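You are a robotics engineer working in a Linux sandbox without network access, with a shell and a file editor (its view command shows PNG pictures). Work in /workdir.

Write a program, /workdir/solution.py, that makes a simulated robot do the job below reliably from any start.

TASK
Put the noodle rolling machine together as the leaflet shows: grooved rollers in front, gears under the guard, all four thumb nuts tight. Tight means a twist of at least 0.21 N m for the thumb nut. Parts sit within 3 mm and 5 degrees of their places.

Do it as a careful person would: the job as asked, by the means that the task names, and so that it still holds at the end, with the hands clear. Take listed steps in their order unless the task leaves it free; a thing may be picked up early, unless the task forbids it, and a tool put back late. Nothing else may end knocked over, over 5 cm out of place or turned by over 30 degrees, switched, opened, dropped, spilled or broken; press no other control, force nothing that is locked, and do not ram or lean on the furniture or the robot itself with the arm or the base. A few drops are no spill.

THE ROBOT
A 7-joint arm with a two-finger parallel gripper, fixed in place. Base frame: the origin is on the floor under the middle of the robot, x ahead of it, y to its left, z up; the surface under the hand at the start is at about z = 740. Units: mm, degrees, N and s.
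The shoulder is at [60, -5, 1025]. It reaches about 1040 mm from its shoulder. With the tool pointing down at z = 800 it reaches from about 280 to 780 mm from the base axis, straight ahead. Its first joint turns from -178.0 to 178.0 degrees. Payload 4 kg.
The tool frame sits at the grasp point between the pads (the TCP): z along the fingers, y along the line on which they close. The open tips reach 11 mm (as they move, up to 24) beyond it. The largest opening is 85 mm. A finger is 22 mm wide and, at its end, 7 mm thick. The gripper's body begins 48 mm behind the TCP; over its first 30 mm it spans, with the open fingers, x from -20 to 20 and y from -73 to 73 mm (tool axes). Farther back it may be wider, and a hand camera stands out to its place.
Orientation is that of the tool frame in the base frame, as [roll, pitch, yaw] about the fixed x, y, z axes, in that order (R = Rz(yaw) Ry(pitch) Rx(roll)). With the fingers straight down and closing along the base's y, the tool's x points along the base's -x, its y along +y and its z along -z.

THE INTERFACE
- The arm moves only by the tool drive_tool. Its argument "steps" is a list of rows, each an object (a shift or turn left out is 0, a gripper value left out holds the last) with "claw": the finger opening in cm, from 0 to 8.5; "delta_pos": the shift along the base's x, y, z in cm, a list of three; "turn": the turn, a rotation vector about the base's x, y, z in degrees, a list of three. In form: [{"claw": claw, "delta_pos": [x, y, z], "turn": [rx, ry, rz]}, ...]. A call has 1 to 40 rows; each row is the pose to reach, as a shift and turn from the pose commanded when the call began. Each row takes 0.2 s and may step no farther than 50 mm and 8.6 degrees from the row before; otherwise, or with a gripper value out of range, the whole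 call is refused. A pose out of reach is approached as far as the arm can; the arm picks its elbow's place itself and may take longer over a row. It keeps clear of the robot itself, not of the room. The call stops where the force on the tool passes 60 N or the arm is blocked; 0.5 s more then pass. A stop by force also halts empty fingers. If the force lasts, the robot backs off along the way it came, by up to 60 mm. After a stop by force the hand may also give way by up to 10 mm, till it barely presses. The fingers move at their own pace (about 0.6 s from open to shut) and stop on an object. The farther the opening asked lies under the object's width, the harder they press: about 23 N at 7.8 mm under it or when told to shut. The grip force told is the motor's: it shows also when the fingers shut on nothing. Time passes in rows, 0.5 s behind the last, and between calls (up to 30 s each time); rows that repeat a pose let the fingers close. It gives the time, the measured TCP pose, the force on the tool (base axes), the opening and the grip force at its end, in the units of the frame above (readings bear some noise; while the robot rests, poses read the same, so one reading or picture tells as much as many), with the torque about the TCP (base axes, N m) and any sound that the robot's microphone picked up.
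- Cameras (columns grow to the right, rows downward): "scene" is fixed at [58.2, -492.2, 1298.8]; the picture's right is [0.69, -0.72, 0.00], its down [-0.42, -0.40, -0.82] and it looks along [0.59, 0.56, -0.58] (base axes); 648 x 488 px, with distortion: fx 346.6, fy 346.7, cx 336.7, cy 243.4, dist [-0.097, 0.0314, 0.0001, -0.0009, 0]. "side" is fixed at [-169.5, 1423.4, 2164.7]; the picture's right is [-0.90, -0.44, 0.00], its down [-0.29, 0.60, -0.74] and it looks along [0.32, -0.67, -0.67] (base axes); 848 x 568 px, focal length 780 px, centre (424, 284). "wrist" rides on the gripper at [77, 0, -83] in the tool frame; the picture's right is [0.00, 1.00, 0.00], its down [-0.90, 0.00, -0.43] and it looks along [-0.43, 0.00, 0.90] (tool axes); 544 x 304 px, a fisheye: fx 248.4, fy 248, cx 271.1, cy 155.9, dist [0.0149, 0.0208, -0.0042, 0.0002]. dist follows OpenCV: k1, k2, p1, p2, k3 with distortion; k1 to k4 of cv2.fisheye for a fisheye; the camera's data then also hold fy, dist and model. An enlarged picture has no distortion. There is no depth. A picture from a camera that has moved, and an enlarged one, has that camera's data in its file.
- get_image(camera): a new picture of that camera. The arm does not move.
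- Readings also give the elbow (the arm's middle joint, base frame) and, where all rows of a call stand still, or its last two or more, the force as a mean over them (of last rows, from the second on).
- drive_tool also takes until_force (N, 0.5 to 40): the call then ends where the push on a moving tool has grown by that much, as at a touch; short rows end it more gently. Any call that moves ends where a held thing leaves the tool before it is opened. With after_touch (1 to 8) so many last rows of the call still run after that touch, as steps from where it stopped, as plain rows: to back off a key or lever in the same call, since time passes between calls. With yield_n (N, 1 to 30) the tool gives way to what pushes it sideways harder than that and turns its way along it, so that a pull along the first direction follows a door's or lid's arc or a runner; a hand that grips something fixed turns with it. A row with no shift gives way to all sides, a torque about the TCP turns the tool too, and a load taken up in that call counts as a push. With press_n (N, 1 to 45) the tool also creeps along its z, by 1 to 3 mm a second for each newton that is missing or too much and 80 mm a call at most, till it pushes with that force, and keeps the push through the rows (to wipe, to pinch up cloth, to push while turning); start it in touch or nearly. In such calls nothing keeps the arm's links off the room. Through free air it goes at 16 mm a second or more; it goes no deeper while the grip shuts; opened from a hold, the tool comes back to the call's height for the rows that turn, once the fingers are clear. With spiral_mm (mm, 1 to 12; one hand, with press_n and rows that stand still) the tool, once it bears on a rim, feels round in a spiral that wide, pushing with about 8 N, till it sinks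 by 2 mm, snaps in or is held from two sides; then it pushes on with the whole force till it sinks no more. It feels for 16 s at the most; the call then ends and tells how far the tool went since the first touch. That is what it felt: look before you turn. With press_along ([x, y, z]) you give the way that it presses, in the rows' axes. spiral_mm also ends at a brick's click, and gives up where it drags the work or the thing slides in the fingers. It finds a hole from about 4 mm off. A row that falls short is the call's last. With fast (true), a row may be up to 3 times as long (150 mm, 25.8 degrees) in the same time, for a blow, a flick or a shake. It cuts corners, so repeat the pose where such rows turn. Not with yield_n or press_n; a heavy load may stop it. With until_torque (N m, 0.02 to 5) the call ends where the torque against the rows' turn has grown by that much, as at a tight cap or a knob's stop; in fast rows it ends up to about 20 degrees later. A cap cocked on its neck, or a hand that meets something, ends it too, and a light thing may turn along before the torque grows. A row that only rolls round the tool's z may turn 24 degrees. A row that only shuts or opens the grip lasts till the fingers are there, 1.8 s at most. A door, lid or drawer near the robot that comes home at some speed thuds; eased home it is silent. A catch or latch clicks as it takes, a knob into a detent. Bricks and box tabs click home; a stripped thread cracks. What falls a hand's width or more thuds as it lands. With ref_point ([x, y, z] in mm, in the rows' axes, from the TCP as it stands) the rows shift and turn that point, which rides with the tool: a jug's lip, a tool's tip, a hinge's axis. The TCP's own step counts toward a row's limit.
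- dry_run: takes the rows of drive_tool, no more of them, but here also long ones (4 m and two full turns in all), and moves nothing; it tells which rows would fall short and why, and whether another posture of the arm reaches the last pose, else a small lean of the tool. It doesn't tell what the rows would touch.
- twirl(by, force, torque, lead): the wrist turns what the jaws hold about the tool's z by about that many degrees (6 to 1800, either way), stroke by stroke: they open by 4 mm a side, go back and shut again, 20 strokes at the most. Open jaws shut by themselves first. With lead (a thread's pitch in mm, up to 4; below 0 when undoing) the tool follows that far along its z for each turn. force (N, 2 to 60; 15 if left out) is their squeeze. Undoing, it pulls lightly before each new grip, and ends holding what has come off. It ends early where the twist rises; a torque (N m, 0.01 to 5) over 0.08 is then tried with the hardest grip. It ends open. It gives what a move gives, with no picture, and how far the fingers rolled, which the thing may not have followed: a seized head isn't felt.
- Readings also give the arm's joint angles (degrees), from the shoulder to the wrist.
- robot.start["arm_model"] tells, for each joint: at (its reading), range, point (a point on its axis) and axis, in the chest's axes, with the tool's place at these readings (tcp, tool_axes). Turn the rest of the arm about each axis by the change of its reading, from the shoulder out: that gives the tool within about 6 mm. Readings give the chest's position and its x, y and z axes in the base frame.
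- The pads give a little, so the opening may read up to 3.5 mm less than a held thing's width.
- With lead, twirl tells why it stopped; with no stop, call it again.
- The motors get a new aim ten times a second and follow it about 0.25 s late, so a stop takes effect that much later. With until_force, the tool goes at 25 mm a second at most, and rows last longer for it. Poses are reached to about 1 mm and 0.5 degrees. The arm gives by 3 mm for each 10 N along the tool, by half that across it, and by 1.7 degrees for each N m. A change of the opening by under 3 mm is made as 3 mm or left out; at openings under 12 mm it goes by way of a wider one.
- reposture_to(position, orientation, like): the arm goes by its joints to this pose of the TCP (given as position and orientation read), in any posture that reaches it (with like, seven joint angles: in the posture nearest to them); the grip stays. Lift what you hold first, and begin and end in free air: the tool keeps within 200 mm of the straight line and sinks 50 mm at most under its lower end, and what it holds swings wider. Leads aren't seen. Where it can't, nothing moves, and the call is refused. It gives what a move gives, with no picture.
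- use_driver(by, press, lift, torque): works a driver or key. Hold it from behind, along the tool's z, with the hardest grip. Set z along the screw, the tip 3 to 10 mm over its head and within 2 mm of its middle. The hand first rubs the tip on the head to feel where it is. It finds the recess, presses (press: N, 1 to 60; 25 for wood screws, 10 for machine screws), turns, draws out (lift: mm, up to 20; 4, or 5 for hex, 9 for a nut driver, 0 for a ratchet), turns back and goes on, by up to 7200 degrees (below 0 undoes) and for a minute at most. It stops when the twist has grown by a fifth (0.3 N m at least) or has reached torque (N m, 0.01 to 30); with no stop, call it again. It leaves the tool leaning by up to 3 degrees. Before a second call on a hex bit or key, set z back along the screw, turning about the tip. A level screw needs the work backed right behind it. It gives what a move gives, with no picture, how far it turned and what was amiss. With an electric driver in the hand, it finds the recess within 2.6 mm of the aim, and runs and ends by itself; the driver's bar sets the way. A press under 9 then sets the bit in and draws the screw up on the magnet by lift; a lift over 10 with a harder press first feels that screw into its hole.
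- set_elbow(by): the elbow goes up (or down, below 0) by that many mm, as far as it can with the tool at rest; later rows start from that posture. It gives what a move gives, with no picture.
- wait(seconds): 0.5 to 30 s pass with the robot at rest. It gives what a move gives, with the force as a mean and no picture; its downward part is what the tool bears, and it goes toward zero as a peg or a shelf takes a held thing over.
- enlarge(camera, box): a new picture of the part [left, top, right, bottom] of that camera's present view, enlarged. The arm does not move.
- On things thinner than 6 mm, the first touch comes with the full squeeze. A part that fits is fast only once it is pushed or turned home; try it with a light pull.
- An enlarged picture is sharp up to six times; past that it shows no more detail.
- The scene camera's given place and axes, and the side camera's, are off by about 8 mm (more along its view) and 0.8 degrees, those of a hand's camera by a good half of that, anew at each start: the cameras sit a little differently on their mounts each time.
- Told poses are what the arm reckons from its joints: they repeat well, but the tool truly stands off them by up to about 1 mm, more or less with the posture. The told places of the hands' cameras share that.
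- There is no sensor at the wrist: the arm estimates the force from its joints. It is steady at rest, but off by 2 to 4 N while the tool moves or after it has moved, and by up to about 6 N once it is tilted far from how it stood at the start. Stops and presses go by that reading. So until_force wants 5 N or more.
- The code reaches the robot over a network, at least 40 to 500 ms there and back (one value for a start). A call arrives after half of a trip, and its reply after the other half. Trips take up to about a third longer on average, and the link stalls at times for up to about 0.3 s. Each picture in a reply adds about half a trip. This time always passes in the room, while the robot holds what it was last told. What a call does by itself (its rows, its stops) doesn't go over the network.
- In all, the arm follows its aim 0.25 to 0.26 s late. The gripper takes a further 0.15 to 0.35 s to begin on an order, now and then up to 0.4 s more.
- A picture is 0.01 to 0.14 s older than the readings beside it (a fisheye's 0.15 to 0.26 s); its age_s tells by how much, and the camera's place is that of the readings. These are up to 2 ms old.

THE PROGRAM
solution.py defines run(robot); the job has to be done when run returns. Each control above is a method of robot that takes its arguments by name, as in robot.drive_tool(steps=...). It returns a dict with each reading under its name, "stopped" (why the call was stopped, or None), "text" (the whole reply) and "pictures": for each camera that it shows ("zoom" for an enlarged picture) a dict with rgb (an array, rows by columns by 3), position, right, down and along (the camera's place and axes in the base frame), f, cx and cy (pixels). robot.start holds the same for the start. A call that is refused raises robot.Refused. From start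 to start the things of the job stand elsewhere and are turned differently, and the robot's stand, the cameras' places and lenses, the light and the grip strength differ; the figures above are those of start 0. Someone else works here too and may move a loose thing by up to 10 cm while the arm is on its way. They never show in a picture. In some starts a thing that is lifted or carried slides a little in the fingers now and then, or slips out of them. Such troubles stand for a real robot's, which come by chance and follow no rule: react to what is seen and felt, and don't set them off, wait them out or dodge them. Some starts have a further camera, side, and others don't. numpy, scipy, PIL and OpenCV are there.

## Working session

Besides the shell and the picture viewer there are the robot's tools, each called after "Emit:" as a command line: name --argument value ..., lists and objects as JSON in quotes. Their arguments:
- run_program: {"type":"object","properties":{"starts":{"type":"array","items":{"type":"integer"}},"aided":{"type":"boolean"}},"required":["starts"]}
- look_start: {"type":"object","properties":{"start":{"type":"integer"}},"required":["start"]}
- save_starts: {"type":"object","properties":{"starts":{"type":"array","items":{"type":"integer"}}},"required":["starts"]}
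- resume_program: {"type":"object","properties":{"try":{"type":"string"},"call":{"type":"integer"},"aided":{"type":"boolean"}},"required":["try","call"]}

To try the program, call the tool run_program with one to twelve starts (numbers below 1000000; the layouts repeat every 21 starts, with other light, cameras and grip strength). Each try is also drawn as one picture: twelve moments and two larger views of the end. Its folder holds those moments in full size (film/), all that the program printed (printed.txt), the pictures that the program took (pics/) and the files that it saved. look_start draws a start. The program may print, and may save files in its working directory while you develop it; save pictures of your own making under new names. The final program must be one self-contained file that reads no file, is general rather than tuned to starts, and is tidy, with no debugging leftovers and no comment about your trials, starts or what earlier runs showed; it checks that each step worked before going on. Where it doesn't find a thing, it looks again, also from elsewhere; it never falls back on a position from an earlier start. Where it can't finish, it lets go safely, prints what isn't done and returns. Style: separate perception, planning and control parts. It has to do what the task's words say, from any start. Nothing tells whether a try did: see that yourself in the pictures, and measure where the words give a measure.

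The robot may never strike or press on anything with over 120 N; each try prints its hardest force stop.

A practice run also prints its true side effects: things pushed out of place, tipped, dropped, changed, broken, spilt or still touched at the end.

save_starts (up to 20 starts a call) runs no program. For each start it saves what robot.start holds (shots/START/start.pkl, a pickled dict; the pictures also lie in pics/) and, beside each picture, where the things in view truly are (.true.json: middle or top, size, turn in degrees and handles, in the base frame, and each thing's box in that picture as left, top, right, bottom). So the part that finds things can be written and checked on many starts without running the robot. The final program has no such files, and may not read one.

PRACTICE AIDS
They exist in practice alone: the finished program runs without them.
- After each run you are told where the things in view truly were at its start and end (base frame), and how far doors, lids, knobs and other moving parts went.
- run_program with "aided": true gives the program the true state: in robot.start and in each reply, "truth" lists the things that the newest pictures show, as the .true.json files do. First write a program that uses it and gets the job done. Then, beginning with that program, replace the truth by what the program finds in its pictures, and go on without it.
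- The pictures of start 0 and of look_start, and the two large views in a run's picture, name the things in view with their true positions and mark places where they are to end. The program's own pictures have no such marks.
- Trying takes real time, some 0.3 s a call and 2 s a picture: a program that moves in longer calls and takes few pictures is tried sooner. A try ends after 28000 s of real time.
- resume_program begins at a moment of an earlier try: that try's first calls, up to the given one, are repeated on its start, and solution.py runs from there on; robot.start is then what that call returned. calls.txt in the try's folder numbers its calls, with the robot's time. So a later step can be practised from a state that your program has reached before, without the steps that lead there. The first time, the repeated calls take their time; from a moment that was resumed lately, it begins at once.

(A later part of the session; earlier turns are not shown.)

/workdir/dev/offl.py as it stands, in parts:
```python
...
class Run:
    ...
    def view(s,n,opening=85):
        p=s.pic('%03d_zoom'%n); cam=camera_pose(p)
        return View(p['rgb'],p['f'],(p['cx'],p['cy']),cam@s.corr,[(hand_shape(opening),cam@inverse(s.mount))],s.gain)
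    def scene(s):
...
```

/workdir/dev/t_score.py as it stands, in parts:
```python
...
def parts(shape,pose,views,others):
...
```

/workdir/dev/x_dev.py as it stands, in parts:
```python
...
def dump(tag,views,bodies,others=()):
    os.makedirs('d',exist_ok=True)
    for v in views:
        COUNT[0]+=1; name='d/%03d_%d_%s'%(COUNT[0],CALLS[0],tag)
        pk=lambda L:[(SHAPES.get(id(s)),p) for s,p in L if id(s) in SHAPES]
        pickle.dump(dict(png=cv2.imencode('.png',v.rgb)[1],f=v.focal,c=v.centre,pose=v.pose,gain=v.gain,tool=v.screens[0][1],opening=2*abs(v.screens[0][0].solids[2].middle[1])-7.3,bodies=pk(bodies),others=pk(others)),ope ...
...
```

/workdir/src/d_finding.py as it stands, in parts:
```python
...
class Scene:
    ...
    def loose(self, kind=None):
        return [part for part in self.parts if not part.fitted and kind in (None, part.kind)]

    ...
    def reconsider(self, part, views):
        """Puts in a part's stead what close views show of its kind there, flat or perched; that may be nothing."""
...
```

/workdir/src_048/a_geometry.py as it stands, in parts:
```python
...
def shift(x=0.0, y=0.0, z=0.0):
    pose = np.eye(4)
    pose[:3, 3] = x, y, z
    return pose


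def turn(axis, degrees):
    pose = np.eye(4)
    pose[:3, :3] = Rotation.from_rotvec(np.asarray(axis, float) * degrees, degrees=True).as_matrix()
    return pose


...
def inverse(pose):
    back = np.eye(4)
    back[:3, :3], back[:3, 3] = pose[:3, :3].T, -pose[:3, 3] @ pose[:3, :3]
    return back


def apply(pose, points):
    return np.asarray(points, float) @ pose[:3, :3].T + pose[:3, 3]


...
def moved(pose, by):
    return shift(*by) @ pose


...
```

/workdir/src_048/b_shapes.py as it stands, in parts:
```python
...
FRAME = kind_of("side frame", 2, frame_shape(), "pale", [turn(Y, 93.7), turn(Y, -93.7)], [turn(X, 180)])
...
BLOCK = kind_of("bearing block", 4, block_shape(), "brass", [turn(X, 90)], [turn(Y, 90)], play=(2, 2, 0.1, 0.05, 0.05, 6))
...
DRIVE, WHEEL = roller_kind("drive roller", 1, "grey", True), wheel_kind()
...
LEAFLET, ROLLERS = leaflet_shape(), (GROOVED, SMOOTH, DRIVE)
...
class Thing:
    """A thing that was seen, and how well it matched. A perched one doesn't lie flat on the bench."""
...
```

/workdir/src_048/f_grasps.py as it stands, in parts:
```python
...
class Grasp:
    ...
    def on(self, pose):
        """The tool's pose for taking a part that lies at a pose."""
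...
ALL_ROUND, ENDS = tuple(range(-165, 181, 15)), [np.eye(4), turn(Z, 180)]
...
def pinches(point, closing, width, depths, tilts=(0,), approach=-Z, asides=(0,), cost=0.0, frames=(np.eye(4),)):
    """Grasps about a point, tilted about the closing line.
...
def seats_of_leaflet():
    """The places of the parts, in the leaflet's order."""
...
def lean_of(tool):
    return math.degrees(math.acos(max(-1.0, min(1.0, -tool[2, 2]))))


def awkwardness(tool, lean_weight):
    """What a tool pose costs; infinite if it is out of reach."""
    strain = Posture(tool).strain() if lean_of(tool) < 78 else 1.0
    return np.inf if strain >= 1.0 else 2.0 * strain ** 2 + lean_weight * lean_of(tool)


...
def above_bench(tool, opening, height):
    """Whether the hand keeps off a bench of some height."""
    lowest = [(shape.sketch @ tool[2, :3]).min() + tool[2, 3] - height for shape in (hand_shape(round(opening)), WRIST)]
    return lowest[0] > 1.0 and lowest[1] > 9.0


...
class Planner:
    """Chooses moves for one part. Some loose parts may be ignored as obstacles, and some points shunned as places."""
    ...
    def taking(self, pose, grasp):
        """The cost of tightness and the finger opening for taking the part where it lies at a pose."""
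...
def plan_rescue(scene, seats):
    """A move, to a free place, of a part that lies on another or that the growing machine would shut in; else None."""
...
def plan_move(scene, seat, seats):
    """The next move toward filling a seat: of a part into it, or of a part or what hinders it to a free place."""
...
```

View /tmp/m62.png

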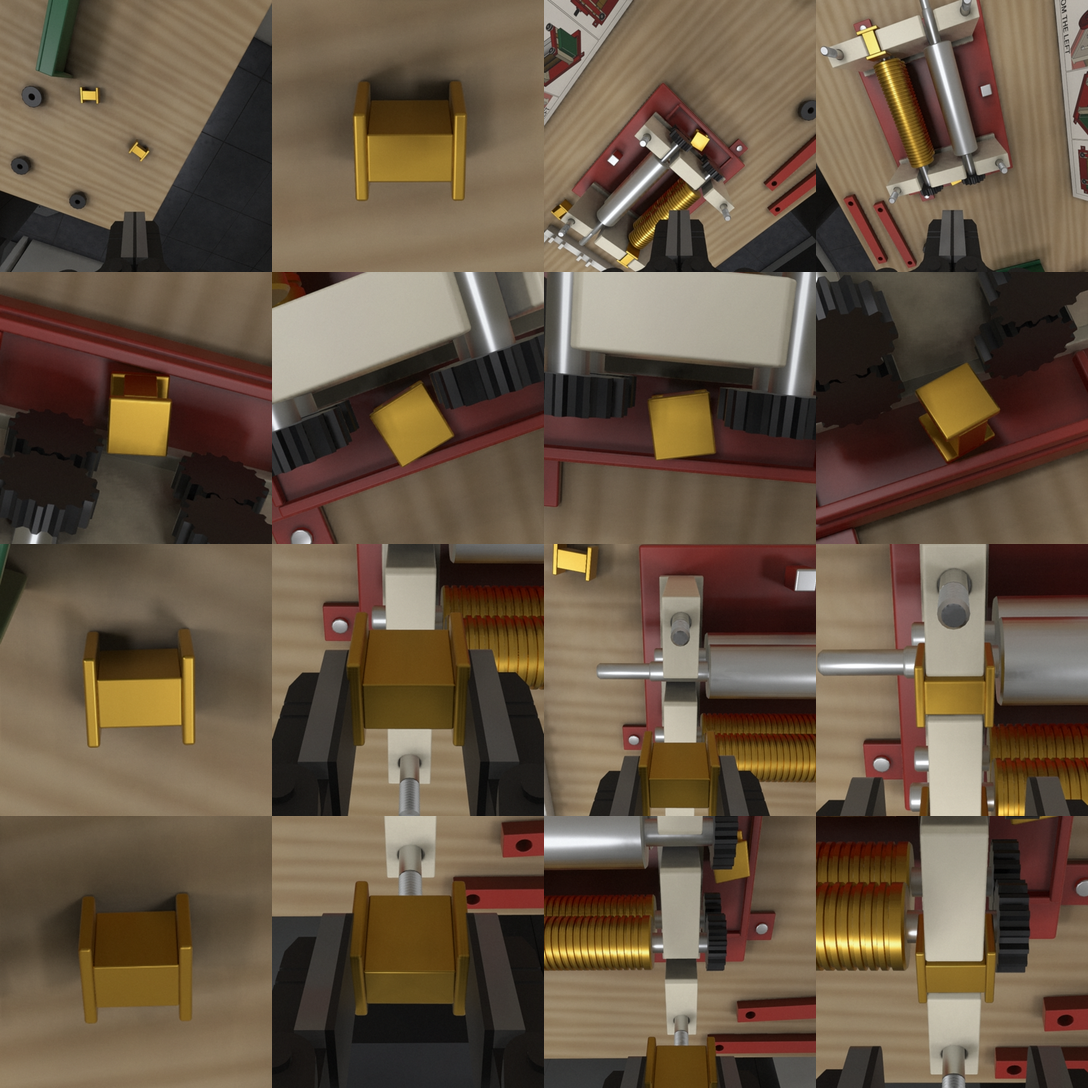

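```bash
cd /workdir; cat dev/t_19.py; cat dev/lib.py; cat dev/b.sh; cat dev/x_run.py; cat dev/t_plan.py; sed -n 1,260p src/b_shapes.py
```

```text
from scenes import *
sc,seats,d=from_state('/workdir/runs/039_start40/s/629.pkl')
w=sc.loose(WHEEL)[0]; print(w.pose, sc.limits, sc.machine[:3,3], bearing(sc.machine[:3,0])); print(apply(inverse(sc.bench),place_of(w.pose)))
print('hub dist',np.linalg.norm(place_of(w.pose)-SHOULDER), 'handle',apply(w.pose,(-22,0,26)))
mont([top(sc,s=0.7)],'/workdir/pics/a.png',1)
r=[]
for g in GRASPS[WHEEL]:
    t=g.on(w.pose); p=Posture(t)
    if above_bench(t,g.width,740): r.append((p.stretch,lean_of(t),g.width,p.joints))
for x in sorted(r,key=lambda x:x[0])[:8]: print(x)
s=pickle.load(open('/workdir/shots/19/start.pkl','rb')); print(s['arm_model'])
import glob,pickle,sys,time,json,os
import numpy as np
sys.path.insert(0,'/workdir/dev')
for f in sorted(glob.glob('/workdir/src/[a-y]_*.py')): exec(compile(open(f).read(),f,'exec'))
from mont import mont
np.set_printoptions(precision=2,suppress=True,linewidth=160)
def draw(v,items,scale=1.0,flip=True,others=()):
    im=cv2.resize(v.rgb,None,fx=scale,fy=scale,interpolation=cv2.INTER_CUBIC)
    for sh,T in items:
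        P,_,sil,_=sh.outline(apply(inverse(T),v.eye)); P=apply(T,P); ok=v.shows(P,others)
        for u,s in zip((v.project(P[ok])+0.5)*scale-0.5,sil[ok]):
            cv2.circle(im,(int(u[0]*16),int(u[1]*16)),11,(0,255,255) if s else (0,0,255),-1,cv2.LINE_AA,4)
    return im[::-1,::-1].copy() if flip else im
def truth(i):
    T={}
    for f in glob.glob(f'/workdir/shots/{i}/pics/*.true.json'):
        for k in json.load(open(f))['things']: T[(k['name'],tuple(k['centre']))]=k
    return list(T.values())
def fixed_view(p):
    K=np.array([[p['f'],0,p['cx']],[0,p['f'],p['cy']],[0,0,1]])
    rgb=cv2.undistort(p['rgb'],K,np.array(p['dist'])) if 'dist' in p else p['rgb']
    return View(rgb,p['f'],(p['cx'],p['cy']),frame(p['position'],p['right'],p['down'],p['along']))
def ortho(v,T,xr,yr,z,s=1.0):
    A,B=np.meshgrid(np.arange(yr[1],yr[0],-1/s),np.arange(xr[1],xr[0],-1/s))
    m=v.project(apply(T,np.stack([B,A,np.full_like(A,z)],-1))).astype(np.float32)
    return cv2.remap(v.rgb,m,None,cv2.INTER_LINEAR)
def load_survey(path):
    d=pickle.load(open(path,'rb'))
    d['views']=[View(rgb,f,c,pose,[(hand_shape(85),tool)],d['gain']) for rgb,f,c,pose,tool in d['views']]
    return d
SH={'side frame':frame_shape(),'clamp bar':bar_shape(),'bearing block':block_shape(),'thumb nut':nut_shape(),'grooved roller':roller_shape('brass'),'smooth roller':roller_shape('grey'),'drive roller':roller_shape('grey',True),'gear guard':guard_shape(),'feed table':feed_table_shape(),'hand wheel':wheel_shape()}
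def truth_poses(i):
    out=[]
    for k in truth(i):
        sh=SH[k['name']]; out.append((k['name'],shift(*k['centre'])@turn(Z,k['yaw'])@shift(*-sh.middle)))
    return out
def surveys():
    out={}
    for f in sorted(glob.glob('/workdir/runs/*/survey.pkl')): out[int(f.split('start')[1].split('/')[0])]=f
    return out
BYNAME={k.name:k.shape for k in PARTS+[RACK,STAND]}; BYNAME.update(base=BASE,leaflet=LEAFLET)
def load_dump(f):
    d=pickle.load(open(f,'rb')); v=View(cv2.imdecode(d['png'],1),d['f'],d['c'],d['pose'],[(hand_shape(round(d['opening'])),d['tool'])],d['gain'])
    return v,[(BYNAME[n],p) for n,p in d['bodies']],[(BYNAME[n],p) for n,p in d['others']]
def note(*a): pass
def dump(*a): pass
#!/bin/bash
# b.sh [runfile] [state]
cd /workdir; echo "RESUME=$([ -n "$2" ] && echo "'/workdir/runs/$2'" || echo None)" > dev/x_cfg.py; python dev/build.py dev/x_dev.py dev/x_cfg.py dev/${1:-x_run.py}
def run(robot):
    robot=Counted(robot); job=None
    try:
        if RESUME: job=load_state(robot,RESUME); JOB.append(job)
        else:
            job=Job(robot); JOB.append(job); job.measure_base(); job.survey()
        for seat in job.seats:
            if seat.part is None:
                save_state(job); job.fill(seat)
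        save_state(job); job.check_shaft(); note('ALL DONE', [s.name for s in job.seats if not job.sits_right(s,s.part)])
    except Exception as e:
        note(traceback.format_exc()[-900:]); print('END',seat.name if job and job.scene and job.scene.parts else '',repr(e)[:150])
    job.finish()
    final_truth(robot,job)
from scenes import *
KN={k.name:k for k in PARTS}
def synth(i,sign):
    bases=pickle.load(open('bases.pkl','rb')); ref=scene_of(0); M=level_frame(bases[i]) if isinstance(bases[i],np.ndarray) else level_frame(bases[i][0])
    M[2,3]=754; sc=Scene(M); sc.limits=ref.limits; sc.unseen=[]; sc.leaflet=M@inverse(ref.machine)@ref.leaflet
    for n,T in truth_poses(i):
        if KN[n] in(WHEEL,GUARD,FEED_TABLE):
            if sign: c=apply(T,KN[n].shape.middle); T=shift(*c)@turn(Z,180)@shift(*-c)@T
            sc.parts.append(Thing(KN[n],T))
    return sc
def play(sc,tag,late):
    seats=seats_of_leaflet(); out=f'{tag}: '
    if late:
        sc.parts=[p for p in sc.parts if p.kind in(WHEEL,GUARD,FEED_TABLE)]
        for s in seats[:-3]: s.part=Thing(s.kind,sc.machine@s.pose,True); sc.parts.append(s.part)
    for seat in seats:
        for k in range(5):
            if seat.part: break
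            if not sc.loose(seat.kind): out+=f' [{seat.name} missing]'; break
            t0=time.time(); m=plan_rescue(sc,seats) or plan_move(sc,seat,seats); dt=time.time()-t0
            if m is None: out+=f' [{seat.name} NONE {dt:.0f}s]'; break
            a,b=m.grasp.on(m.part.pose),m.goal@m.grasp.tool
            la,lb=lean_of(a),lean_of(b)
            if m.seat is None or la>20 or lb>20 or m.opening-m.grasp.width<9: out+=f' [{seat.name}: {m.part.kind.name+"->bench" if m.seat is None else ""} w{m.grasp.width:.0f}+{m.opening-m.grasp.width:.0f} c{m.grasp.cost:.1f} sk{m.grasp.skew:.0f} lean {la:.0f}/{lb:.0f} {dt:.0f}s]'
            m.part.pose=settled(m.part.kind,m.goal,sc.bench); m.part.perched=False
            if m.seat: m.part.pose=sc.machine@seat.nominal(sc.machine,m.goal); m.part.fitted=True; seat.part=m.part
    print(out,flush=True)
if __name__=='__main__':
  late='late' in sys.argv
  for i in [int(a) for a in sys.argv[1:] if a!='late']:
    sc=scene_of(i)
    if sc: play(sc,i,late)
    else:
        for sign in(0,1): play(synth(i,sign),f'{i}/{sign}',True)


# ======================================================================================
# The shapes of the things, and their places in the machine
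# ======================================================================================
# The machine's frame lies on the base plate between the studs: x to the back, y to the left.

BENCH_HEIGHT = 740.0
PLATE = 14.0
STUD_X, STUD_Y, STUD_TOP = 66.0, 79.0, 122.5
POST_X, POST_TOP = 78.0, 27.5
SLOT_X, FRAME_TOP, BAR_TOP = 30.0, 94.0, 106.0
LOWER_AXLE, UPPER_AXLE = 33.0, 65.0
SHAFT_SHOULDER, SHAFT_END = 97.0, 127.0
NUT_TOP, KNURL_RIDGES, THREAD_PITCH = 14.7, 14, 1.25
SIGNS = (-1, 1)


def base_shape():
    solids = [Box((-87.3, 97.4), (-131.6, 107.8), (-PLATE, 0), 1.5),
              Box((POST_X - 6.7, POST_X + 6.7), (-6.7, 6.7), (0, POST_TOP), 1.0, "steel"),
              Box((-60.5, 60.5), (-130, -126.5), (0, 6), drawn=False)]
    for s in SIGNS:
        solids.append(Box((s * 57.2, s * 60.5), (-126.5, -96.7), (0, 6), drawn=False))
        solids += [Rod(2, (s * STUD_X, t * STUD_Y, 0), (0, STUD_TOP), 3.9, 1.0, "steel") for t in SIGNS]
    for screw, ear in ((120, (107.8, 130)), (-144.1, (-154, -131.6))):
        solids += [Box((-71.9, -48.1), ear, (-PLATE, -9.5), 0.5),
                   Rod(2, (-60, screw, 0), (-9.5, -7), 4.3, 0.5, "steel")]
    return Shape(solids, colour="red")


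def frame_shape():
    wall = (-9, 9)
    solids = [Box((-15, 15), (-78, 78), (0, 7)), Box(wall, (-78, 78), (7, 27))]
    solids += [Box(wall, tooth, (27, FRAME_TOP)) for tooth in ((-78, -36.8), (-23.2, 23.2), (36.8, 78))]
    return Shape(solids, [bore(2, (0, s * STUD_X, FRAME_TOP), 1, 4.7) for s in SIGNS], colour="pale")


def bar_shape():
    return Shape([Box((-8.9, 8.9), (-78, 78), (0, 12))],
                 [bore(2, (0, s * STUD_X, 12), 1, 4.9) for s in SIGNS], 2.0, "red")


def block_shape():
    flanges = [Box((s * 9.7, s * 12.4), (-11, 11), (0, 22), 0.9) for s in SIGNS]
    return Shape(flanges + [Box((-9.7, 9.7), (-5.8, 5.8), (0, 21.9), 0.3)], (), 1.2, "brass")


def nut_shape():
    return Shape([Rod(2, (0, 0, 0), (4.8, NUT_TOP), 14.8, 0.9), Rod(2, (0, 0, 0), (0, 4.8), 9, 0.5)],
                 [bore(2, (0, 0, NUT_TOP), 1, 5.0, 0.8), bore(2, (0, 0, 0), -1, 5.0, 0.8)], 1.5, "dark")


def roller_shape(colour, driven=False):
    spans = [((-63, 63), 16, colour), ((-SHAFT_SHOULDER, -63), 6, "steel"), ((63, 95.8), 6, "steel"),
             ((95.8, 105), 16.7, "dark")] + driven * [((-SHAFT_END, -SHAFT_SHOULDER), 4.9, "steel")]
    return Shape([Rod(0, (0, 0, 0), span, radius, 0.5, paint) for span, radius, paint in spans], (), 2.5)


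def guard_shape():
    solids = [Box((0.4, 4.3), (-56, 56), (0, 92), 0.8), Box((4.3, 14), (-56, 56), (0, 3.9), 0.8),
              Box((-14.5, 0.4), (-56, 56), (88, 92), 0.8)]
    return Shape(solids + [Box((-14.5, 0.4), (s * 52, s * 56), (0, 88), 0.8) for s in SIGNS], colour="green")


def feed_table_shape():
    solids = [Box((-60.2, 60.2), (-26.1, 26.1), (45.2, 50), 0.8), Box((-30.2, 30.2), (-15.3, 15.3), (0, 45.2), 0.8, "dark")]
    return Shape(solids + [Box((s * 57.5, s * 60.1), (-26.4, 26.4), (50, 62), 0.5) for s in SIGNS], (), 2.5, "grey")


def wheel_shape():
    solids = [Rod(0, (0, 0, 0), (-8, 8), 41.9, 0.7), Rod(0, (0, 0, 0), (-13, 13), 11.9, 0.7),
              Rod(0, (0, 0, 25.8), (-36.5, -8), 6.8, 2.0, "dark")]
    marks = [bore(0, (s * x, 0, 0), s, radius, step) for s in SIGNS for x, radius, step in ((13, 5.3, 1.5), (8, 34.1, 3.0))]
    return Shape(solids, marks, 2.0, "red")


def rack_shape():
    solids = [Box((s * 74, s * 84), (-124, 124), (0, 18)) for s in SIGNS]
    solids += [Box((-74, 74), (s * 114, s * 122), (0, 8)) for s in SIGNS]
    for s, t, y in itertools.product(SIGNS, SIGNS, (-93, -31, 31, 93)):
        solids.append(Box((s * 74, s * 84), (y + t * 7.5, y + t * 12.5), (18, 30), drawn=False))
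    return Shape(solids, step=4.0, colour="pale")


def wheel_stand_shape():
    walls = [Box((s * 9.5, s * 13.5), (-28, 28), (4, 20)) for s in SIGNS]
    return Shape([Box((-27, 27), (-35, 35), (0, 4))] + walls, step=2.0, colour="pale")


def leaflet_shape():
    """The board, upright in its own frame, and the room that its prop takes behind it."""
    return Shape([Box((0, 3), (-210, 210), (0, 297)),
                  Box((3, 170), (-134, 134), (20, 295), colour="steel", drawn=False)], step=8.0)


def tip_reach(opening):
    """How far the finger tips stand beyond the TCP at an opening."""
    return np.sqrt(57.5 ** 2 - (opening / 2 - 5.7) ** 2) - 33.2


@functools.lru_cache(maxsize=None)
def hand_shape(opening):
    """The gripper's fingers and palm in the tool frame."""
    pad, tip = opening / 2, tip_reach(opening)
    solids = [Box((-20, 20), (-42, 42), (-85, -56), drawn=False),
              Rod(2, (0, 0, 0), (-140, -78), 38.5, drawn=False)]
    knuckle = np.array([58 + 0.05 * opening, -63 - 0.28 * opening])
    for s in SIGNS:
        steps = [(11, 0, 7.3, 37.5, 0), (8, 7, 10.7, 38, 5), (8, 7, 14, 38, 8), (8, 7, 18, 40, 18),
                 (10, 5, 24, 45, 30), (15, 1, 31, 57, 39)]
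        solids += [Box((-wide, wide), (s * (pad + inner), s * (pad + outer)), (tip - far, tip - near), drawn=False)
                   for wide, inner, outer, far, near in steps]
        for part in (0.35, 0.7, 1.0):
            y, z = (1 - part) * np.array([pad + 25, tip - 51]) + part * knuckle
            inner = (1 - part) * pad + part * 8
            solids.append(Box((-20, 20), (s * inner, s * (y + 6)), (z - 12, z + 5), drawn=False))
    return Shape(solids, step=4.0)


def wrist_shape():
    """What rides behind the gripper: the wrist, the camera and the other attachments."""
    boxes = [((62, 104), (-16, 16), (-118, -76)), ((30, 80), (-10, 10), (-135, -100)),
             ((30, 82), (-47, 47), (-190, -140)), ((-60, -35), (-16, 16), (-138, -90))]
    return Shape([Rod(2, (0, 0, 0), (-355, -140), 48, drawn=False)] + [Box(*box, drawn=False) for box in boxes], step=7.0)


@functools.lru_cache(maxsize=None)
def block_of_room(x, y, z):
    return Shape([Box(x, y, z, drawn=False)], step=200.0)


BASE, WRIST, CAMERA_PLACE = base_shape(), wrist_shape(), (77, 0, -83)
BENCH = block_of_room((-1500, 1500), (-1500, 1500), (-100, 0))
ROBOT_STAND = (block_of_room((-200, 130), (-75, 75), (0, 1110)), np.eye(4))
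WALL = block_of_room((0, 500), (-1500, 1500), (-100, 1500))


def resting(shape, tilt=np.eye(4), lift=0.0):
    """The pose of a tilted shape that rests on the bench, its middle over the origin."""
    middle = apply(tilt, shape.middle)
    return shift(-middle[0], -middle[1], lift - apply(tilt, shape.wire)[:, 2].min()) @ tilt


def looks_alike(shape, a, b):
    return shape.distance(apply(inverse(a) @ b, shape.sketch)).max() <= 2


def matching_yaws(a, b):
    """The turns about the vertical that lay an axis of pose b along, or against, the same axis of pose a."""
    return [bearing(a[:3, k]) - bearing(b[:3, k]) + half for k in range(3) for half in (0, 180)]


@dataclass(eq=False)
class Kind:
    """A sort of thing: how it looks, how it may lie, and how well that fixes its pose.

    The rests are lists of resting poses, from the usual ones to those that are hardest to set right.
    """
    name: str
    count: int
    shape: Shape
    colour: str
    rests: list
    play: tuple = (3, 3, 0.1, 0.05, 0.05, 4)
    telltale: Shape = None

    def leaning(self):
        """Poses with any side up, as when the thing leans on something, without those that look alike."""
        tilts = [turn(heading(side), polar) for polar in spanning(0, 180, 22.5)
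                 for side in np.linspace(0, 360, 1 + 4 * round(4 * math.sin(math.radians(polar))))]
        poses = []
        for pose in (resting(self.shape, tilt) for tilt in tilts):
            if not any(looks_alike(self.shape, old, turn(Z, yaw) @ pose) for old in poses
                       for yaw in matching_yaws(old, pose)):
                poses.append(pose)
        return poses

    def rank(self, pose):
        """Which of the lists of rests a pose is nearest to."""
        return int(np.argmin([min(angle_between(pose[2, :3], rest[2, :3]) for rest in rests) for rests in self.rests]))


def kind_of(name, count, shape, colour, *falls, **more):
    rests = [[resting(shape, tilt) for tilt in tilts] for tilts in ([np.eye(4)], *falls)]
    return Kind(name, count, shape, colour, rests, **more)


def roller_kind(name, count, colour, driven=False):
    shape = roller_shape(colour, driven)
    spigot = Shape([Rod(0, (0, 0, 0), (-SHAFT_END, -SHAFT_SHOULDER - 5), 4.9, 0.5)], step=1.0) if driven else None
    return Kind(name, count, shape, colour, [[resting(shape, lift=7.3)], [resting(shape)]], (3, 3, 0.15, 0.01, 0.1, 2), spigot)


def wheel_kind():
    shape = wheel_shape()
    rests = [[resting(shape, turn(X, roll)) for roll in range(0, 360, 30)],
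             [resting(shape, turn(Y, 79) @ turn(X, roll)) for roll in range(0, 360, 45)], [resting(shape, turn(Y, -66))]]
    return Kind("hand wheel", 1, shape, "red", rests, (3, 3, 1.2, 12, 2, 6))


FRAME = kind_of("side frame", 2, frame_shape(), "pale", [turn(Y, 93.7), turn(Y, -93.7)], [turn(X, 180)])
BAR = kind_of("clamp bar", 2, bar_shape(), "red", [turn(Y, 90)])
BLOCK = kind_of("bearing block", 4, block_shape(), "brass", [turn(X, 90)], [turn(Y, 90)], play=(2, 2, 0.1, 0.05, 0.05, 6))
NUT = kind_of("thumb nut", 4, nut_shape(), "dark", [turn(X, 90)], [turn(X, 180)], play=(2, 2, 0.1, 0.05, 0.05, 6))
GUARD = kind_of("gear guard", 1, guard_shape(), "green", [turn(Y, 96.3), turn(X, 90), turn(X, -90)], [turn(Y, -90)])
FEED_TABLE = kind_of("feed table", 1, feed_table_shape(), "grey", [turn(X, 76.5), turn(X, -76.5)], [turn(X, 180)])
GROOVED, SMOOTH = roller_kind("grooved roller", 2, "brass"), roller_kind("smooth roller", 1, "grey")
DRIVE, WHEEL = roller_kind("drive roller", 1, "grey", True), wheel_kind()
RACK = kind_of("roller rack", 1, rack_shape(), "pale")
STAND = kind_of("wheel stand", 1, wheel_stand_shape(), "pale")
LEAFLET, ROLLERS = leaflet_shape(), (GROOVED, SMOOTH, DRIVE)
PARTS = [GUARD, WHEEL, BAR, FRAME, GROOVED, DRIVE, SMOOTH, FEED_TABLE, BLOCK, NUT]


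@dataclass(eq=False)
class Thing:
    """A thing that was seen, and how well it matched. A perched one doesn't lie flat on the bench."""
    kind: Kind
    pose: np.ndarray
    fitted: bool = False
    perched: bool = False
    merit: float = 1.0

    @property
    def play(self):
        """How far its pose may be off, in a level frame."""
        return np.maximum(self.kind.play, (0, 0, 5, 7, 7, 0) if self.perched else 0)

    @property
    def body(self):
        return self.kind.shape, self.pose

    @property
    def middle(self):
        return apply(self.pose, self.kind.shape.middle)
```

```bash
cd /workdir; cat src/d_finding.py | sed -n 1,320p
```

```text
def camera_pose(picture):
    pose = frame(picture["position"], picture["right"], picture["down"], picture["along"])
    pose[:3, :3] = Rotation.from_matrix(pose[:3, :3]).as_matrix()
    return pose


def fixed_view(picture):
    """The view of one of the cameras in the room."""
    matrix = np.array([[picture["f"], 0, picture["cx"]], [0, picture["f"], picture["cy"]], [0, 0, 1]])
    rgb = cv2.undistort(picture["rgb"], matrix, np.array(picture.get("dist", np.zeros(5)), float))
    return View(rgb, picture["f"], (picture["cx"], picture["cy"]), camera_pose(picture))


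def grid(pose, x, y, step):
    """Points of a level grid in a frame, at the height of that frame."""
    flat = np.mgrid[x[0]:x[1]:step, y[0]:y[1]:step].reshape(2, -1).T
    return apply(pose, np.column_stack([flat, np.zeros(len(flat))]))


def find_base(view):
    """The machine's frame as a far view shows it, or None."""
    spots = grid(shift(z=BENCH_HEIGHT), (-300, 1000), (-900, 900), 7)
    pixels = view.project(spots + PLATE * Z)
    red = cv2.erode(view.paint("red"), np.ones((9, 9)))
    spots = spots[(nearest_pixel(red, pixels) > 0.5) & view.shows(spots)]
    if not len(spots):
        return None
    rests, small = [turn(Z, yaw) @ shift(z=PLATE) for yaw in range(-90, 90, 5)], coarse(BASE, view, spots.mean(0))
    found = sweep(BASE, "red", rests, small, spots, small.vacant(()), small.vacant(()))
    if found:
        pose = fit(BASE, found[0][1], [view], found[0][1], (6, 6, 6, 0.7, 0.7, 3))
        if agreement(BASE, pose, [view]) > 0.55:
            return pose
    return None


def bench_gain(views, machine):
    """The gain for each colour that gives the bench round the base its standard colour."""
    spots = grid(machine @ shift(z=-PLATE), (-200, 150), (-260, 260), 6)
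    colours = [nearest_pixel(view.rgb, view.project(spots[view.shows(spots, [(BASE, machine)])])) for view in views]
    return BENCH_COLOUR / np.median(np.vstack(colours), axis=0)


def calibrate(views, machine, spread):
    """The machine's frame and the correction of the hand camera's pose that make views of the base agree."""
    sightings = []
    for view in views:
        seen = fit(BASE, machine, [view], machine, (spread, spread, spread, 0.6, 0.6, 1.0))
        seen = fine_fit([(BASE, seen)], [view], seen, (3, 3, 3, 0.6, 0.6, 0.6)) @ seen
        if agreement(BASE, seen, [view]) > 0.5:
            tracing = Tracing(BASE, seen, view, (), 2.5)
            slopes, weights = tracing.slopes(seen), weigh(tracing, 2.5)[1]
            doubt = np.linalg.inv((slopes.T * weights) @ slopes) + np.diag([0.15, 0.15, 0.15, 0.05, 0.05, 0.05]) ** 2
            sightings.append((view.pose, seen, np.linalg.cholesky(np.linalg.inv(doubt)).T))

    def mismatch(change):
        pose, correction = machine @ twist(change[:6]), twist(change[6:])
        errors = [root @ untwist(inverse(seen) @ camera @ inverse(correction) @ inverse(camera) @ pose)
                  for camera, seen, root in sightings]
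        return np.concatenate(errors + [change[6:] / [8, 8, 8, 1, 1, 1], pose[:2, 2] / 0.002,
                                        [(pose[2, 3] - BENCH_HEIGHT - PLATE) / 1.0]])

    if len(sightings) < 4:
        return None
    solution = least_squares(mismatch, np.zeros(12), loss="soft_l1", f_scale=1.5)
    print('calib', len(sightings), len(views), np.round(solution.x, 2), 'rms', np.sqrt(np.mean(solution.fun ** 2)).round(2))  # DEV
    return machine @ twist(solution.x[:6]), twist(solution.x[6:])


def bench_limits(views, machine):
    """The ranges of x and y, in the machine's frame, that the bench top spans."""
    xs, ys = np.arange(-400, 600, 5), np.arange(-900, 900, 5)
    spots = grid(machine @ shift(z=-PLATE), (-400, 600), (-900, 900), 5)
    wood = sum(nearest_pixel(view.paint("wood"), view.project(spots)) * view.contains(view.project(spots)) for view in views)
    wood = cv2.morphologyEx((wood.reshape(len(xs), -1) > 0.7).astype(np.uint8), cv2.MORPH_OPEN, np.ones((3, 3)))
    _, labels, stats, _ = cv2.connectedComponentsWithStats(wood)
    top = labels == 1 + stats[1:, cv2.CC_STAT_AREA].argmax()
    return xs[top.sum(1) > 25][[0, -1]], ys[top.sum(0) > 20][[0, -1]]


def find_leaflet(views, machine):
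    """The pose of the leaflet's board, which leans behind the base."""
    lean = turn(Y, 29)
    rim = np.vstack([np.linspace((0, -1, 0), (0, 1, 0), 24)] + [np.linspace((0, s, 0), (0, s, 1), 12) for s in SIGNS])
    inner, outer = (apply(lean, rim * [0, 210 - inset, 100] + [0, 0, inset]) for inset in (5, -5))
    spots = grid(machine @ shift(z=-PLATE), (120, 280), (-120, 120), 3)
    best = (-np.inf, None)
    for yaw in range(-8, 9):
        rest, merit = frame((0, 0, 0), *(machine @ turn(Z, yaw))[:3, :3].T), 0
        for view, (points, colour) in itertools.product(views, ((inner, "pale"), (outer, "wood"))):
            pixels = view.project(spots[:, None] + apply(rest, points))
            merit = merit + ((nearest_pixel(view.paint(colour), pixels) - 0.5) * view.contains(pixels)).sum(1)
        best = max(best, (merit.max(), moved(rest, spots[merit.argmax()])), key=lambda item: item[0])
    return fit(LEAFLET, best[1] @ lean, views, best[1], (4, 4, 0.7, 0.1, 1, 1))


def level_frame(pose):
    """The upright frame at a pose's origin that is turned as the pose is."""
    return shift(*place_of(pose)) @ turn(Z, bearing(pose[:3, 0]))


def sightings(kind, pose, views, others):
    """The three views at most that show most of a thing."""
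    shares = [view.shows(skin_in_sight(kind.shape, pose, view.eye, 40)[0], others).mean() for view in views]
    return [views[k] for k in np.argsort(shares)[::-1][:3] if shares[k] > max(0.3, 0.6 * max(shares))]


def likeness(kind, pose, views, others):
    """The agreement of a thing with the views, with extra weight on what tells it from its like."""
    merit = agreement(kind.shape, pose, views, others)
    if kind.telltale is not None:
        support = np.concatenate([edge_support(kind.telltale, pose, view, others) for view in views])
        merit *= 0.6 + 0.4 * (rise(support.mean(), 0.1, 0.65) if len(support) > 10 else 0.7)
    return merit


def refit(thing, views, others):
    """Refines the pose of a resting thing, and gives its likeness."""
    thing.pose = fit(thing.kind.shape, thing.pose, views, level_frame(thing.pose), thing.play, others)
    return likeness(thing.kind, thing.pose, views, others)


def fit_in_hand(kind, pose, view, tool):
    """The refined pose of a held part, and its agreement; a part that has slid is searched for below, and then aside."""
    shape, down = kind.shape, unit(-Z @ tool[:3, :3] * [1, 0, 1])
    best = fit(shape, pose, [view], tool, (1.5, 0.5, 1.0, 0.5, 0.5 if kind is NUT else 1.5, 0.5))
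    merit = agreement(shape, best, [view]) + 0.08
    below = [(sunk * down, tilt) for tilt in both_ways(10) for sunk in (0, 8, 16, 24)]
    aside = [(sunk * down + far * np.cross(Y, down), tilt) for tilt in both_ways(12, 28)
             for far in both_ways(*np.arange(12, shape.radius + 6, 12)) for sunk in (0, 10, 20)]
    for slides in (below, aside):
        for slide, tilt in slides if merit < (0.85 if slides is below else 0.73) else []:
            if merit < 0.9:
                guess = tool @ shift(*slide) @ turn(Y, tilt) @ inverse(tool) @ pose
                wide = fit(shape, guess, [view], tool, (4, 0.5, 4, 0.7, 5, 0.7))
                best, merit = max((best, merit), (wide, agreement(shape, wide, [view])), key=lambda item: item[1])
    return best, merit


def telling_yaws(shape, rest, step):
    """Turns about the vertical, a step apart, that show a resting shape in all its looks."""
    if looks_alike(shape, rest, turn(Z, 45) @ rest):
        return [0]
    return spaced(0, 180 if looks_alike(shape, rest, turn(Z, 180) @ rest) else 360, step)


def guesses(kind, rests, views, area, others, beneath):
    """Rough poses of a kind, with their merits, in an area (a level frame and its ranges of x and y)."""
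    shape, found = kind.shape, []
    for view in views:
        view = coarse(shape, view, place_of(area[0]))
        grain, vacant = view.grain(place_of(area[0])), view.vacant(others)
        spots, telling = grid(*area, 2 * grain), vacant * view.vacant(beneath, kind.colour)
        mask = cv2.morphologyEx((view.paint(kind.colour) > 0.5) * telling, cv2.MORPH_OPEN, np.ones((3, 3)))
        reach = 2 * int((75 if kind is RACK else 0.15 * shape.radius + 4) / grain) + 1
        pixels = view.project(spots + Z * apply(rests[0], shape.middle)[2] * 1.5)
        spots = spots[(nearest_pixel(cv2.dilate(mask, np.ones((reach, reach))), pixels) > 0) & view.contains(pixels)]
        step = np.degrees((7 if beneath else 4.5) * grain / shape.radius)
        turned = [turn(Z, yaw) @ rest for rest in rests for yaw in telling_yaws(shape, rest, step)]
        if len(spots):
            found += sweep(shape, kind.colour, turned, view, spots, vacant, telling)
    return found


def search(kind, rests, views, areas, count, others, beneath=()):
    """Things of a kind that the views show in some areas, the likeliest first.

    They lie beside the other things, or perched on those that are beneath.
    """
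    shape, tried, found = kind.shape, [], []
    rough = [guess for area in areas for guess in guesses(kind, rests, views, area, others, beneath)]
    others = [*others, *beneath]

    def refine(pose):
        thing, seen_in = Thing(kind, pose, perched=bool(beneath), merit=0.0), sightings(kind, pose, views, others)
        if seen_in:
            thing.merit = refit(thing, seen_in, others)
            explained = np.mean([shape.outline(apply(inverse(thing.pose), view.eye))[2].sum() for view in seen_in])
            found.append((thing.merit * explained ** 0.3, thing))
        return thing.merit

    for merit, pose in sorted(rough, key=lambda item: -item[0]):
        if merit < 0.75 or len(tried) >= 2 * count + (60 if beneath else 5):
            break
        if all(abs(old[2, 3] - pose[2, 3]) > 4 or
               shape.distance(apply(inverse(old) @ pose, shape.sketch)).max() > 0.1 * shape.radius + 2 for old in tried):
            tried.append(pose)
            if refine(pose) < 0.65 and len(tried) <= count + 1:  # it may have caught the edge of a neighbour
                for side in range(0, 360, 90):
                    refine(moved(pose, 6 * heading(bearing(pose[:3, 0]) + side)))
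    return [thing for _, thing in sorted(found, key=lambda item: -item[0])]


class Scene:
    """What is known of the bench: the machine, the fixtures and the parts."""

    def __init__(self, machine):
        self.machine, self.parts, self.holders = machine, [], []
        self.last_seen, self.unreviewed, self.misses = {}, [], []
        self.limits = np.array([[-300, 340], [-650, 650]])
        self.leaflet, self.unseen = None, [((140, 400), (-350, 300), (0, 290)), ((-300, 400), (-700, 700), (0, 100))]

    @property
    def bench(self):
        return level_frame(self.machine) @ shift(z=-PLATE)

    def bodies(self, *without):
        """Everything that stands on the bench, as (shape, pose) pairs."""
        things = [thing.body for thing in self.parts + self.holders if thing not in without]
        return [(BASE, self.machine)] + [(LEAFLET, self.leaflet)] * (self.leaflet is not None) + things

    def obstacles(self, *without):
        """Everything that the hand must keep clear of, but for the bench top."""
        room = [(WALL, self.bench @ shift(self.limits[0, 1])), ROBOT_STAND]
        return self.bodies(*without) + room + [(block_of_room(*box), self.machine) for box in self.unseen]

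    def surroundings(self, *without):
        return self.obstacles(*without) + [(BENCH, self.bench)]

    def inland(self, points):
        """How far points are from the bench's edge."""
        local = apply(inverse(self.bench), points)[..., :2]
        return np.minimum(local - self.limits[:, 0], self.limits[:, 1] - local).min(-1)

    def drop_risk(self, points):
        """How bad it is to lose a part at these points: high up, over the machine, or near the bench's edge."""
        local = apply(inverse(self.bench), points)
        beside = np.max(np.abs(local[:, :2]) - [75, 95], axis=1)
        return 20 * rise(self.inland(points), 90, 0) + 3 * rise(beside, 30, 0) + local[:, 2] / 60

    def assembly(self, *without):
        return [(BASE, self.machine)] + [part.body for part in self.parts if part.fitted and part not in without]

    def loose(self, kind=None):
        return [part for part in self.parts if not part.fitted and kind in (None, part.kind)]

    def missing(self, kind):
        return kind.count - sum(thing.kind is kind for thing in self.parts + self.holders)

    def chart(self, views):
        """Finds the bench's edges and the leaflet in views from above."""
        self.limits, self.leaflet = np.array(bench_limits(views, self.machine)), find_leaflet(views, self.machine)
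        self.unseen = []

    def area_round(self, point, reach):
        """The part of the bench round a point: a level frame and its ranges of x and y."""
        middle = np.clip(apply(inverse(self.bench), point)[:2], self.limits[:, 0] + 60, self.limits[:, 1] - 60)
        return self.bench @ shift(*middle), *np.clip(self.limits - middle[:, None], -reach, reach)

    def forget(self, part, last_seen):
        self.parts.remove(part)
        self.last_seen[part.kind] = last_seen
        self.unreviewed.append(last_seen)

    def plausible(self, thing):
        """Whether a thing can be where it seems to be: on the bench, in free room, and not twice looked for in vain."""
        behind, aside, _ = apply(inverse(self.leaflet), thing.middle)
        return (self.inland(thing.middle) > 5 and (behind < 0 or abs(aside) > 205)
                and sum(np.linalg.norm((thing.pose - miss)[:3, 2:] * [40, 1]) < 20 for miss in self.misses) < 2
                and all(np.linalg.norm(thing.middle - other.middle) > 15 for other in self.parts if other.kind is thing.kind)
                and (thing.kind in (RACK, STAND) or clearance(*thing.body, self.bodies(), 0.0) > (-4 if thing.merit < 0.8 else -10)))

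    def admit(self, found, least):
        """Takes over the things found that match well enough, as long as some are missing; gives the new parts."""
        known = len(self.parts)
        for thing in found:
            if thing.merit > least and self.missing(thing.kind) and self.plausible(thing):
                (self.parts if thing.kind in PARTS else self.holders).append(thing)
                note('  found', thing.kind.name, thing.middle, thing.kind.rank(thing.pose), thing.perched, 'm%d' % (100 * thing.merit)) if self.last_seen else None  # DEV
        return self.parts[known:]

    def prune(self, views):
        """Forgets the loose parts that the views don't show in their places."""
        for part in self.loose():
            others, points = self.bodies(part), apply(part.pose, part.kind.shape.sketch)
            seen_in = [view for view in views if view.shows(points, others).mean() > 0.7][:3]
            if seen_in and likeness(part.kind, part.pose, seen_in, others) < 0.4 and refit(part, seen_in, others) < 0.45:
                note('  gone', part.kind.name, part.middle)  # DEV
                self.forget(part, part.middle)

    def find_flat(self, views, area, fallen, least):
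        """Searches an area of the bench for what is missing, and gives the parts found with at least some merit."""
        found = []
        for kind in PARTS[:7] + [RACK, STAND] * (not self.parts) + PARTS[7:]:
            if self.missing(kind):
                rests = sum(kind.rests, []) if fallen or kind is WHEEL else kind.rests[0]
                found += self.admit(search(kind, rests, views, [area], self.missing(kind), self.bodies()), least)
        return found

    def search_perched(self, kind, views, areas):
        return search(kind, kind.leaning, views, areas, self.missing(kind), (), self.bodies())

    def find_perched(self, views, area):
        """Searches just over an area, and on the machine, for missing parts that lean or lie on something."""
        levels = ([(area[0] @ shift(z=height), *area[1:]) for height in (3, 15)]
                  + [(self.machine @ shift(z=height), (-90, 100), (-125, 115)) for height in (45, 70, 90, 110)])
        return [part for kind in PARTS if self.missing(kind) for part in self.admit(self.search_perched(kind, views, levels), 0.62)]

    def reconsider(self, part, views):
        """Puts in a part's stead what close views show of its kind there, flat or perched; that may be nothing."""
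        self.parts.remove(part)
        kind, lowest = part.kind, apply(part.pose, part.kind.shape.sketch)[:, 2].min()
        flat, *raised = ((shift(*part.middle[:2], height), (-25, 25), (-25, 25))
                         for height in (self.bench[2, 3], lowest - 8, lowest, lowest + 8))
        found = search(kind, sum(kind.rests, []), views, [flat], 1, self.bodies()) + self.search_perched(kind, views, raised)
        part.merit = refit(part, views, self.bodies())
        if not self.admit(sorted(found + [part], key=lambda thing: 0.05 * thing.perched - thing.merit), 0.65):
            self.misses += [part.pose] * 2

    def local_correction(self, view, near, hidden_by):
        """The small motion that takes the assembly to where a close view shows it."""
        pivot = shift(*near) @ turn(Z, bearing(self.machine[:3, 0]))
        coarse_view = view.shrunk(int(np.clip(0.25 / view.grain(near) + 0.5, 1, 3)))
        return fine_fit(self.assembly(), [coarse_view], pivot, (0.6, 0.6, 0.3, 0.03, 0.03, 0.12), hidden_by,
                        reaches=(8, 6, 4, 3, 2.5))


def knurl_angle(view, pose):
```

```bash
cd /workdir/dev; export OMP_NUM_THREADS=1; cat > t_62.py <<'E'
from offl import *
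def scene62():
    r=Run('049_start62'); sc=r.scene(); seats=seats_of_leaflet()
    sc.parts=[p for p in sc.parts if p.kind not in (FRAME,BLOCK,*ROLLERS)]
    for s in seats[:9]:
        s.part=Thing(s.kind,sc.machine@s.pose,True); sc.parts.append(s.part)
    w=sc.loose(WHEEL)[0]; w.pose=shift(734,-235,782)@turn(Z,120)
    f='/tmp/b62.pkl'
    if not os.path.exists(f):
        views=[r.view(n,0) for n in (263,266,269,272)]
        b=Thing(BLOCK,moved(turn(Z,5)@BLOCK.rests[2][0],(552,90,754)),perched=True); sc.parts.append(b)
        sc.reconsider(b,views); pickle.dump(sc.loose(BLOCK)[0].pose,open(f,'wb')); print(sc.loose(BLOCK)[0].merit)
    else: sc.parts.append(Thing(BLOCK,pickle.load(open(f,'rb')),perched=True))
    return r,sc,seats
if __name__=='__main__':
    r,sc,seats=scene62(); b=sc.loose(BLOCK)[0]
    print(inverse(sc.machine)@b.pose, apply(inverse(sc.machine),b.middle))
    t0=time.time(); m=plan_rescue(sc,seats) or plan_move(sc,seats[9],seats); print(m is not None, time.time()-t0)
    P=Planner(sc,b)
    for ax,w,name in ((Y,22,'Y'),(Z,22,'Z')):
      for depth in (4,1,-2,-4,-6):
        for aside in (0,-4,4,-8,8,-12,12):
          for tilt in ALL_ROUND:
            for g in pinches((0,0,11),ax,w,(depth,),(tilt,),X,asides=(aside,)):
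                t=g.on(b.pose)
                if awkwardness(t,0)<np.inf and above_bench(t,w,740):
                    c,o=P.taking(b.pose,g)
                    if o: print(name,depth,aside,tilt,'lean %.0f'%lean_of(t),'%.1f'%c,o,'awk %.1f'%awkwardness(t,0))
E
timeout 500 python t_62.py
```

```text
calib 8 8 [-11.69 -11.35  -3.23  -0.26   0.11   0.82   0.69  -2.73  -1.58  -0.35  -0.54   0.39] rms 0.99
calib 8 8 [ 0.    0.    0.    0.    0.   -0.01  0.02 -0.01  0.   -0.   -0.    0.01] rms 0.98
0.7666227686723434
[[   0.22    0.04   -0.98   12.63]
 [  -0.97    0.07   -0.21 -107.92]
 [   0.06    1.      0.06   10.46]
 [   0.      0.      0.      1.  ]] [   1.9  -110.26   11.1 ]
False 27.76974844932556
Z -2 -12 -105 lean 12 2.4 36.0 awk 0.0
Z -2 12 -105 lean 12 2.4 36.0 awk 0.0
Z -4 -12 -105 lean 12 2.4 36.0 awk 0.0
Z -4 12 -105 lean 12 2.4 36.0 awk 0.0
Z -6 -8 -120 lean 27 3.6 28.0 awk 0.0
Z -6 8 -120 lean 27 3.6 28.0 awk 0.0
Z -6 -12 -105 lean 12 2.1 36.0 awk 0.0
Z -6 12 -105 lean 12 2.1 36.0 awk 0.0
```

```bash
cd /workdir/dev; export OMP_NUM_THREADS=1; timeout 200 python t_19.py
```

```text
[[ -0.45  -0.58   0.68 956.28]
 [ -0.89   0.3   -0.33 417.36]
 [ -0.01  -0.76  -0.66 780.97]
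 [  0.     0.     0.     1.  ]] [[-225  390]
 [-595  595]] [599.47 199.   754.54] -0.03791581936728045
[356.67 218.59  40.43]
hub dist 1018.3599148781434 handle [983.77 428.38 764.16]
(678.4181914086947, 74.12926161896435, 24, array([  24.66,   83.28,    0.  ,   45.84, -175.62,   23.31,   65.69]))
(678.4181914086947, 74.12926161896435, 24, array([  24.66,   83.28,    0.  ,   45.84, -175.62,   23.31, -114.31]))
(689.0706502400213, 65.5745131817783, 24, array([  20.95,   81.83,    0.  ,   41.26, -131.48,   12.45, -167.5 ]))
(689.0706502400213, 65.5745131817783, 24, array([  20.95,   81.83,    0.  ,   41.26, -131.48,   12.45,   12.5 ]))
(689.1192841349144, 65.5745131817783, 24, array([  21.74,   81.36,    0.  ,   41.24, -132.31,   11.63, -167.1 ]))
(689.1192841349144, 65.5745131817783, 24, array([  21.74,   81.36,    0.  ,   41.24, -132.31,   11.63,   12.9 ]))
(689.3434662858768, 65.5745131817783, 24, array([  22.53,   80.93,    0.  ,   41.14, -133.05,   10.77,   13.22]))
(689.3434662858768, 65.5745131817783, 24, array([  22.53,   80.93,    0.  ,   41.14, -133.05,   10.77, -166.78]))
{'at': [29.72, 25.69, -9.97, 64.76, 4.27, 89.8, 141.18], 'range': [[-175.0, 175.0], [-126.0, 126.0], [-175.0, 175.0], [2.0, 145.0], [-175.0, 175.0], [-117.0, 117.0], [-175.0, 175.0]], 'point': [[60.0, 0.0, -128.4], [62.7, -4.7, 0.0], [145.0, 35.0, 189.6], [220.3, 85.2, 379.6], [378.9, 220.6, 379.7], [461.4, 287.0, 379.5], [461.4, 287.3, 212.1]], 'axis': [[0.0, 0.0, 1.0], [-0.4958, 0.8684, 0.0], [-0.3765, -0.2149, -0.9012], [-0.6238, 0.778, 0.0751], [-0.7801, -0.6257, 0.002], [-0.6257, 0.7801, 0.0006], [-0.0009, -0.0014, 1.0]], 'slides': [False, False, False, False, False, False, False], 'tcp': [461.6, 287.6, 70.0], 'tool_axes': [[-1.0, 0.0015, -0.0009], [0.0015, 1.0, 0.0014], [0.0009, 0.0014, -1.0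]]}
```

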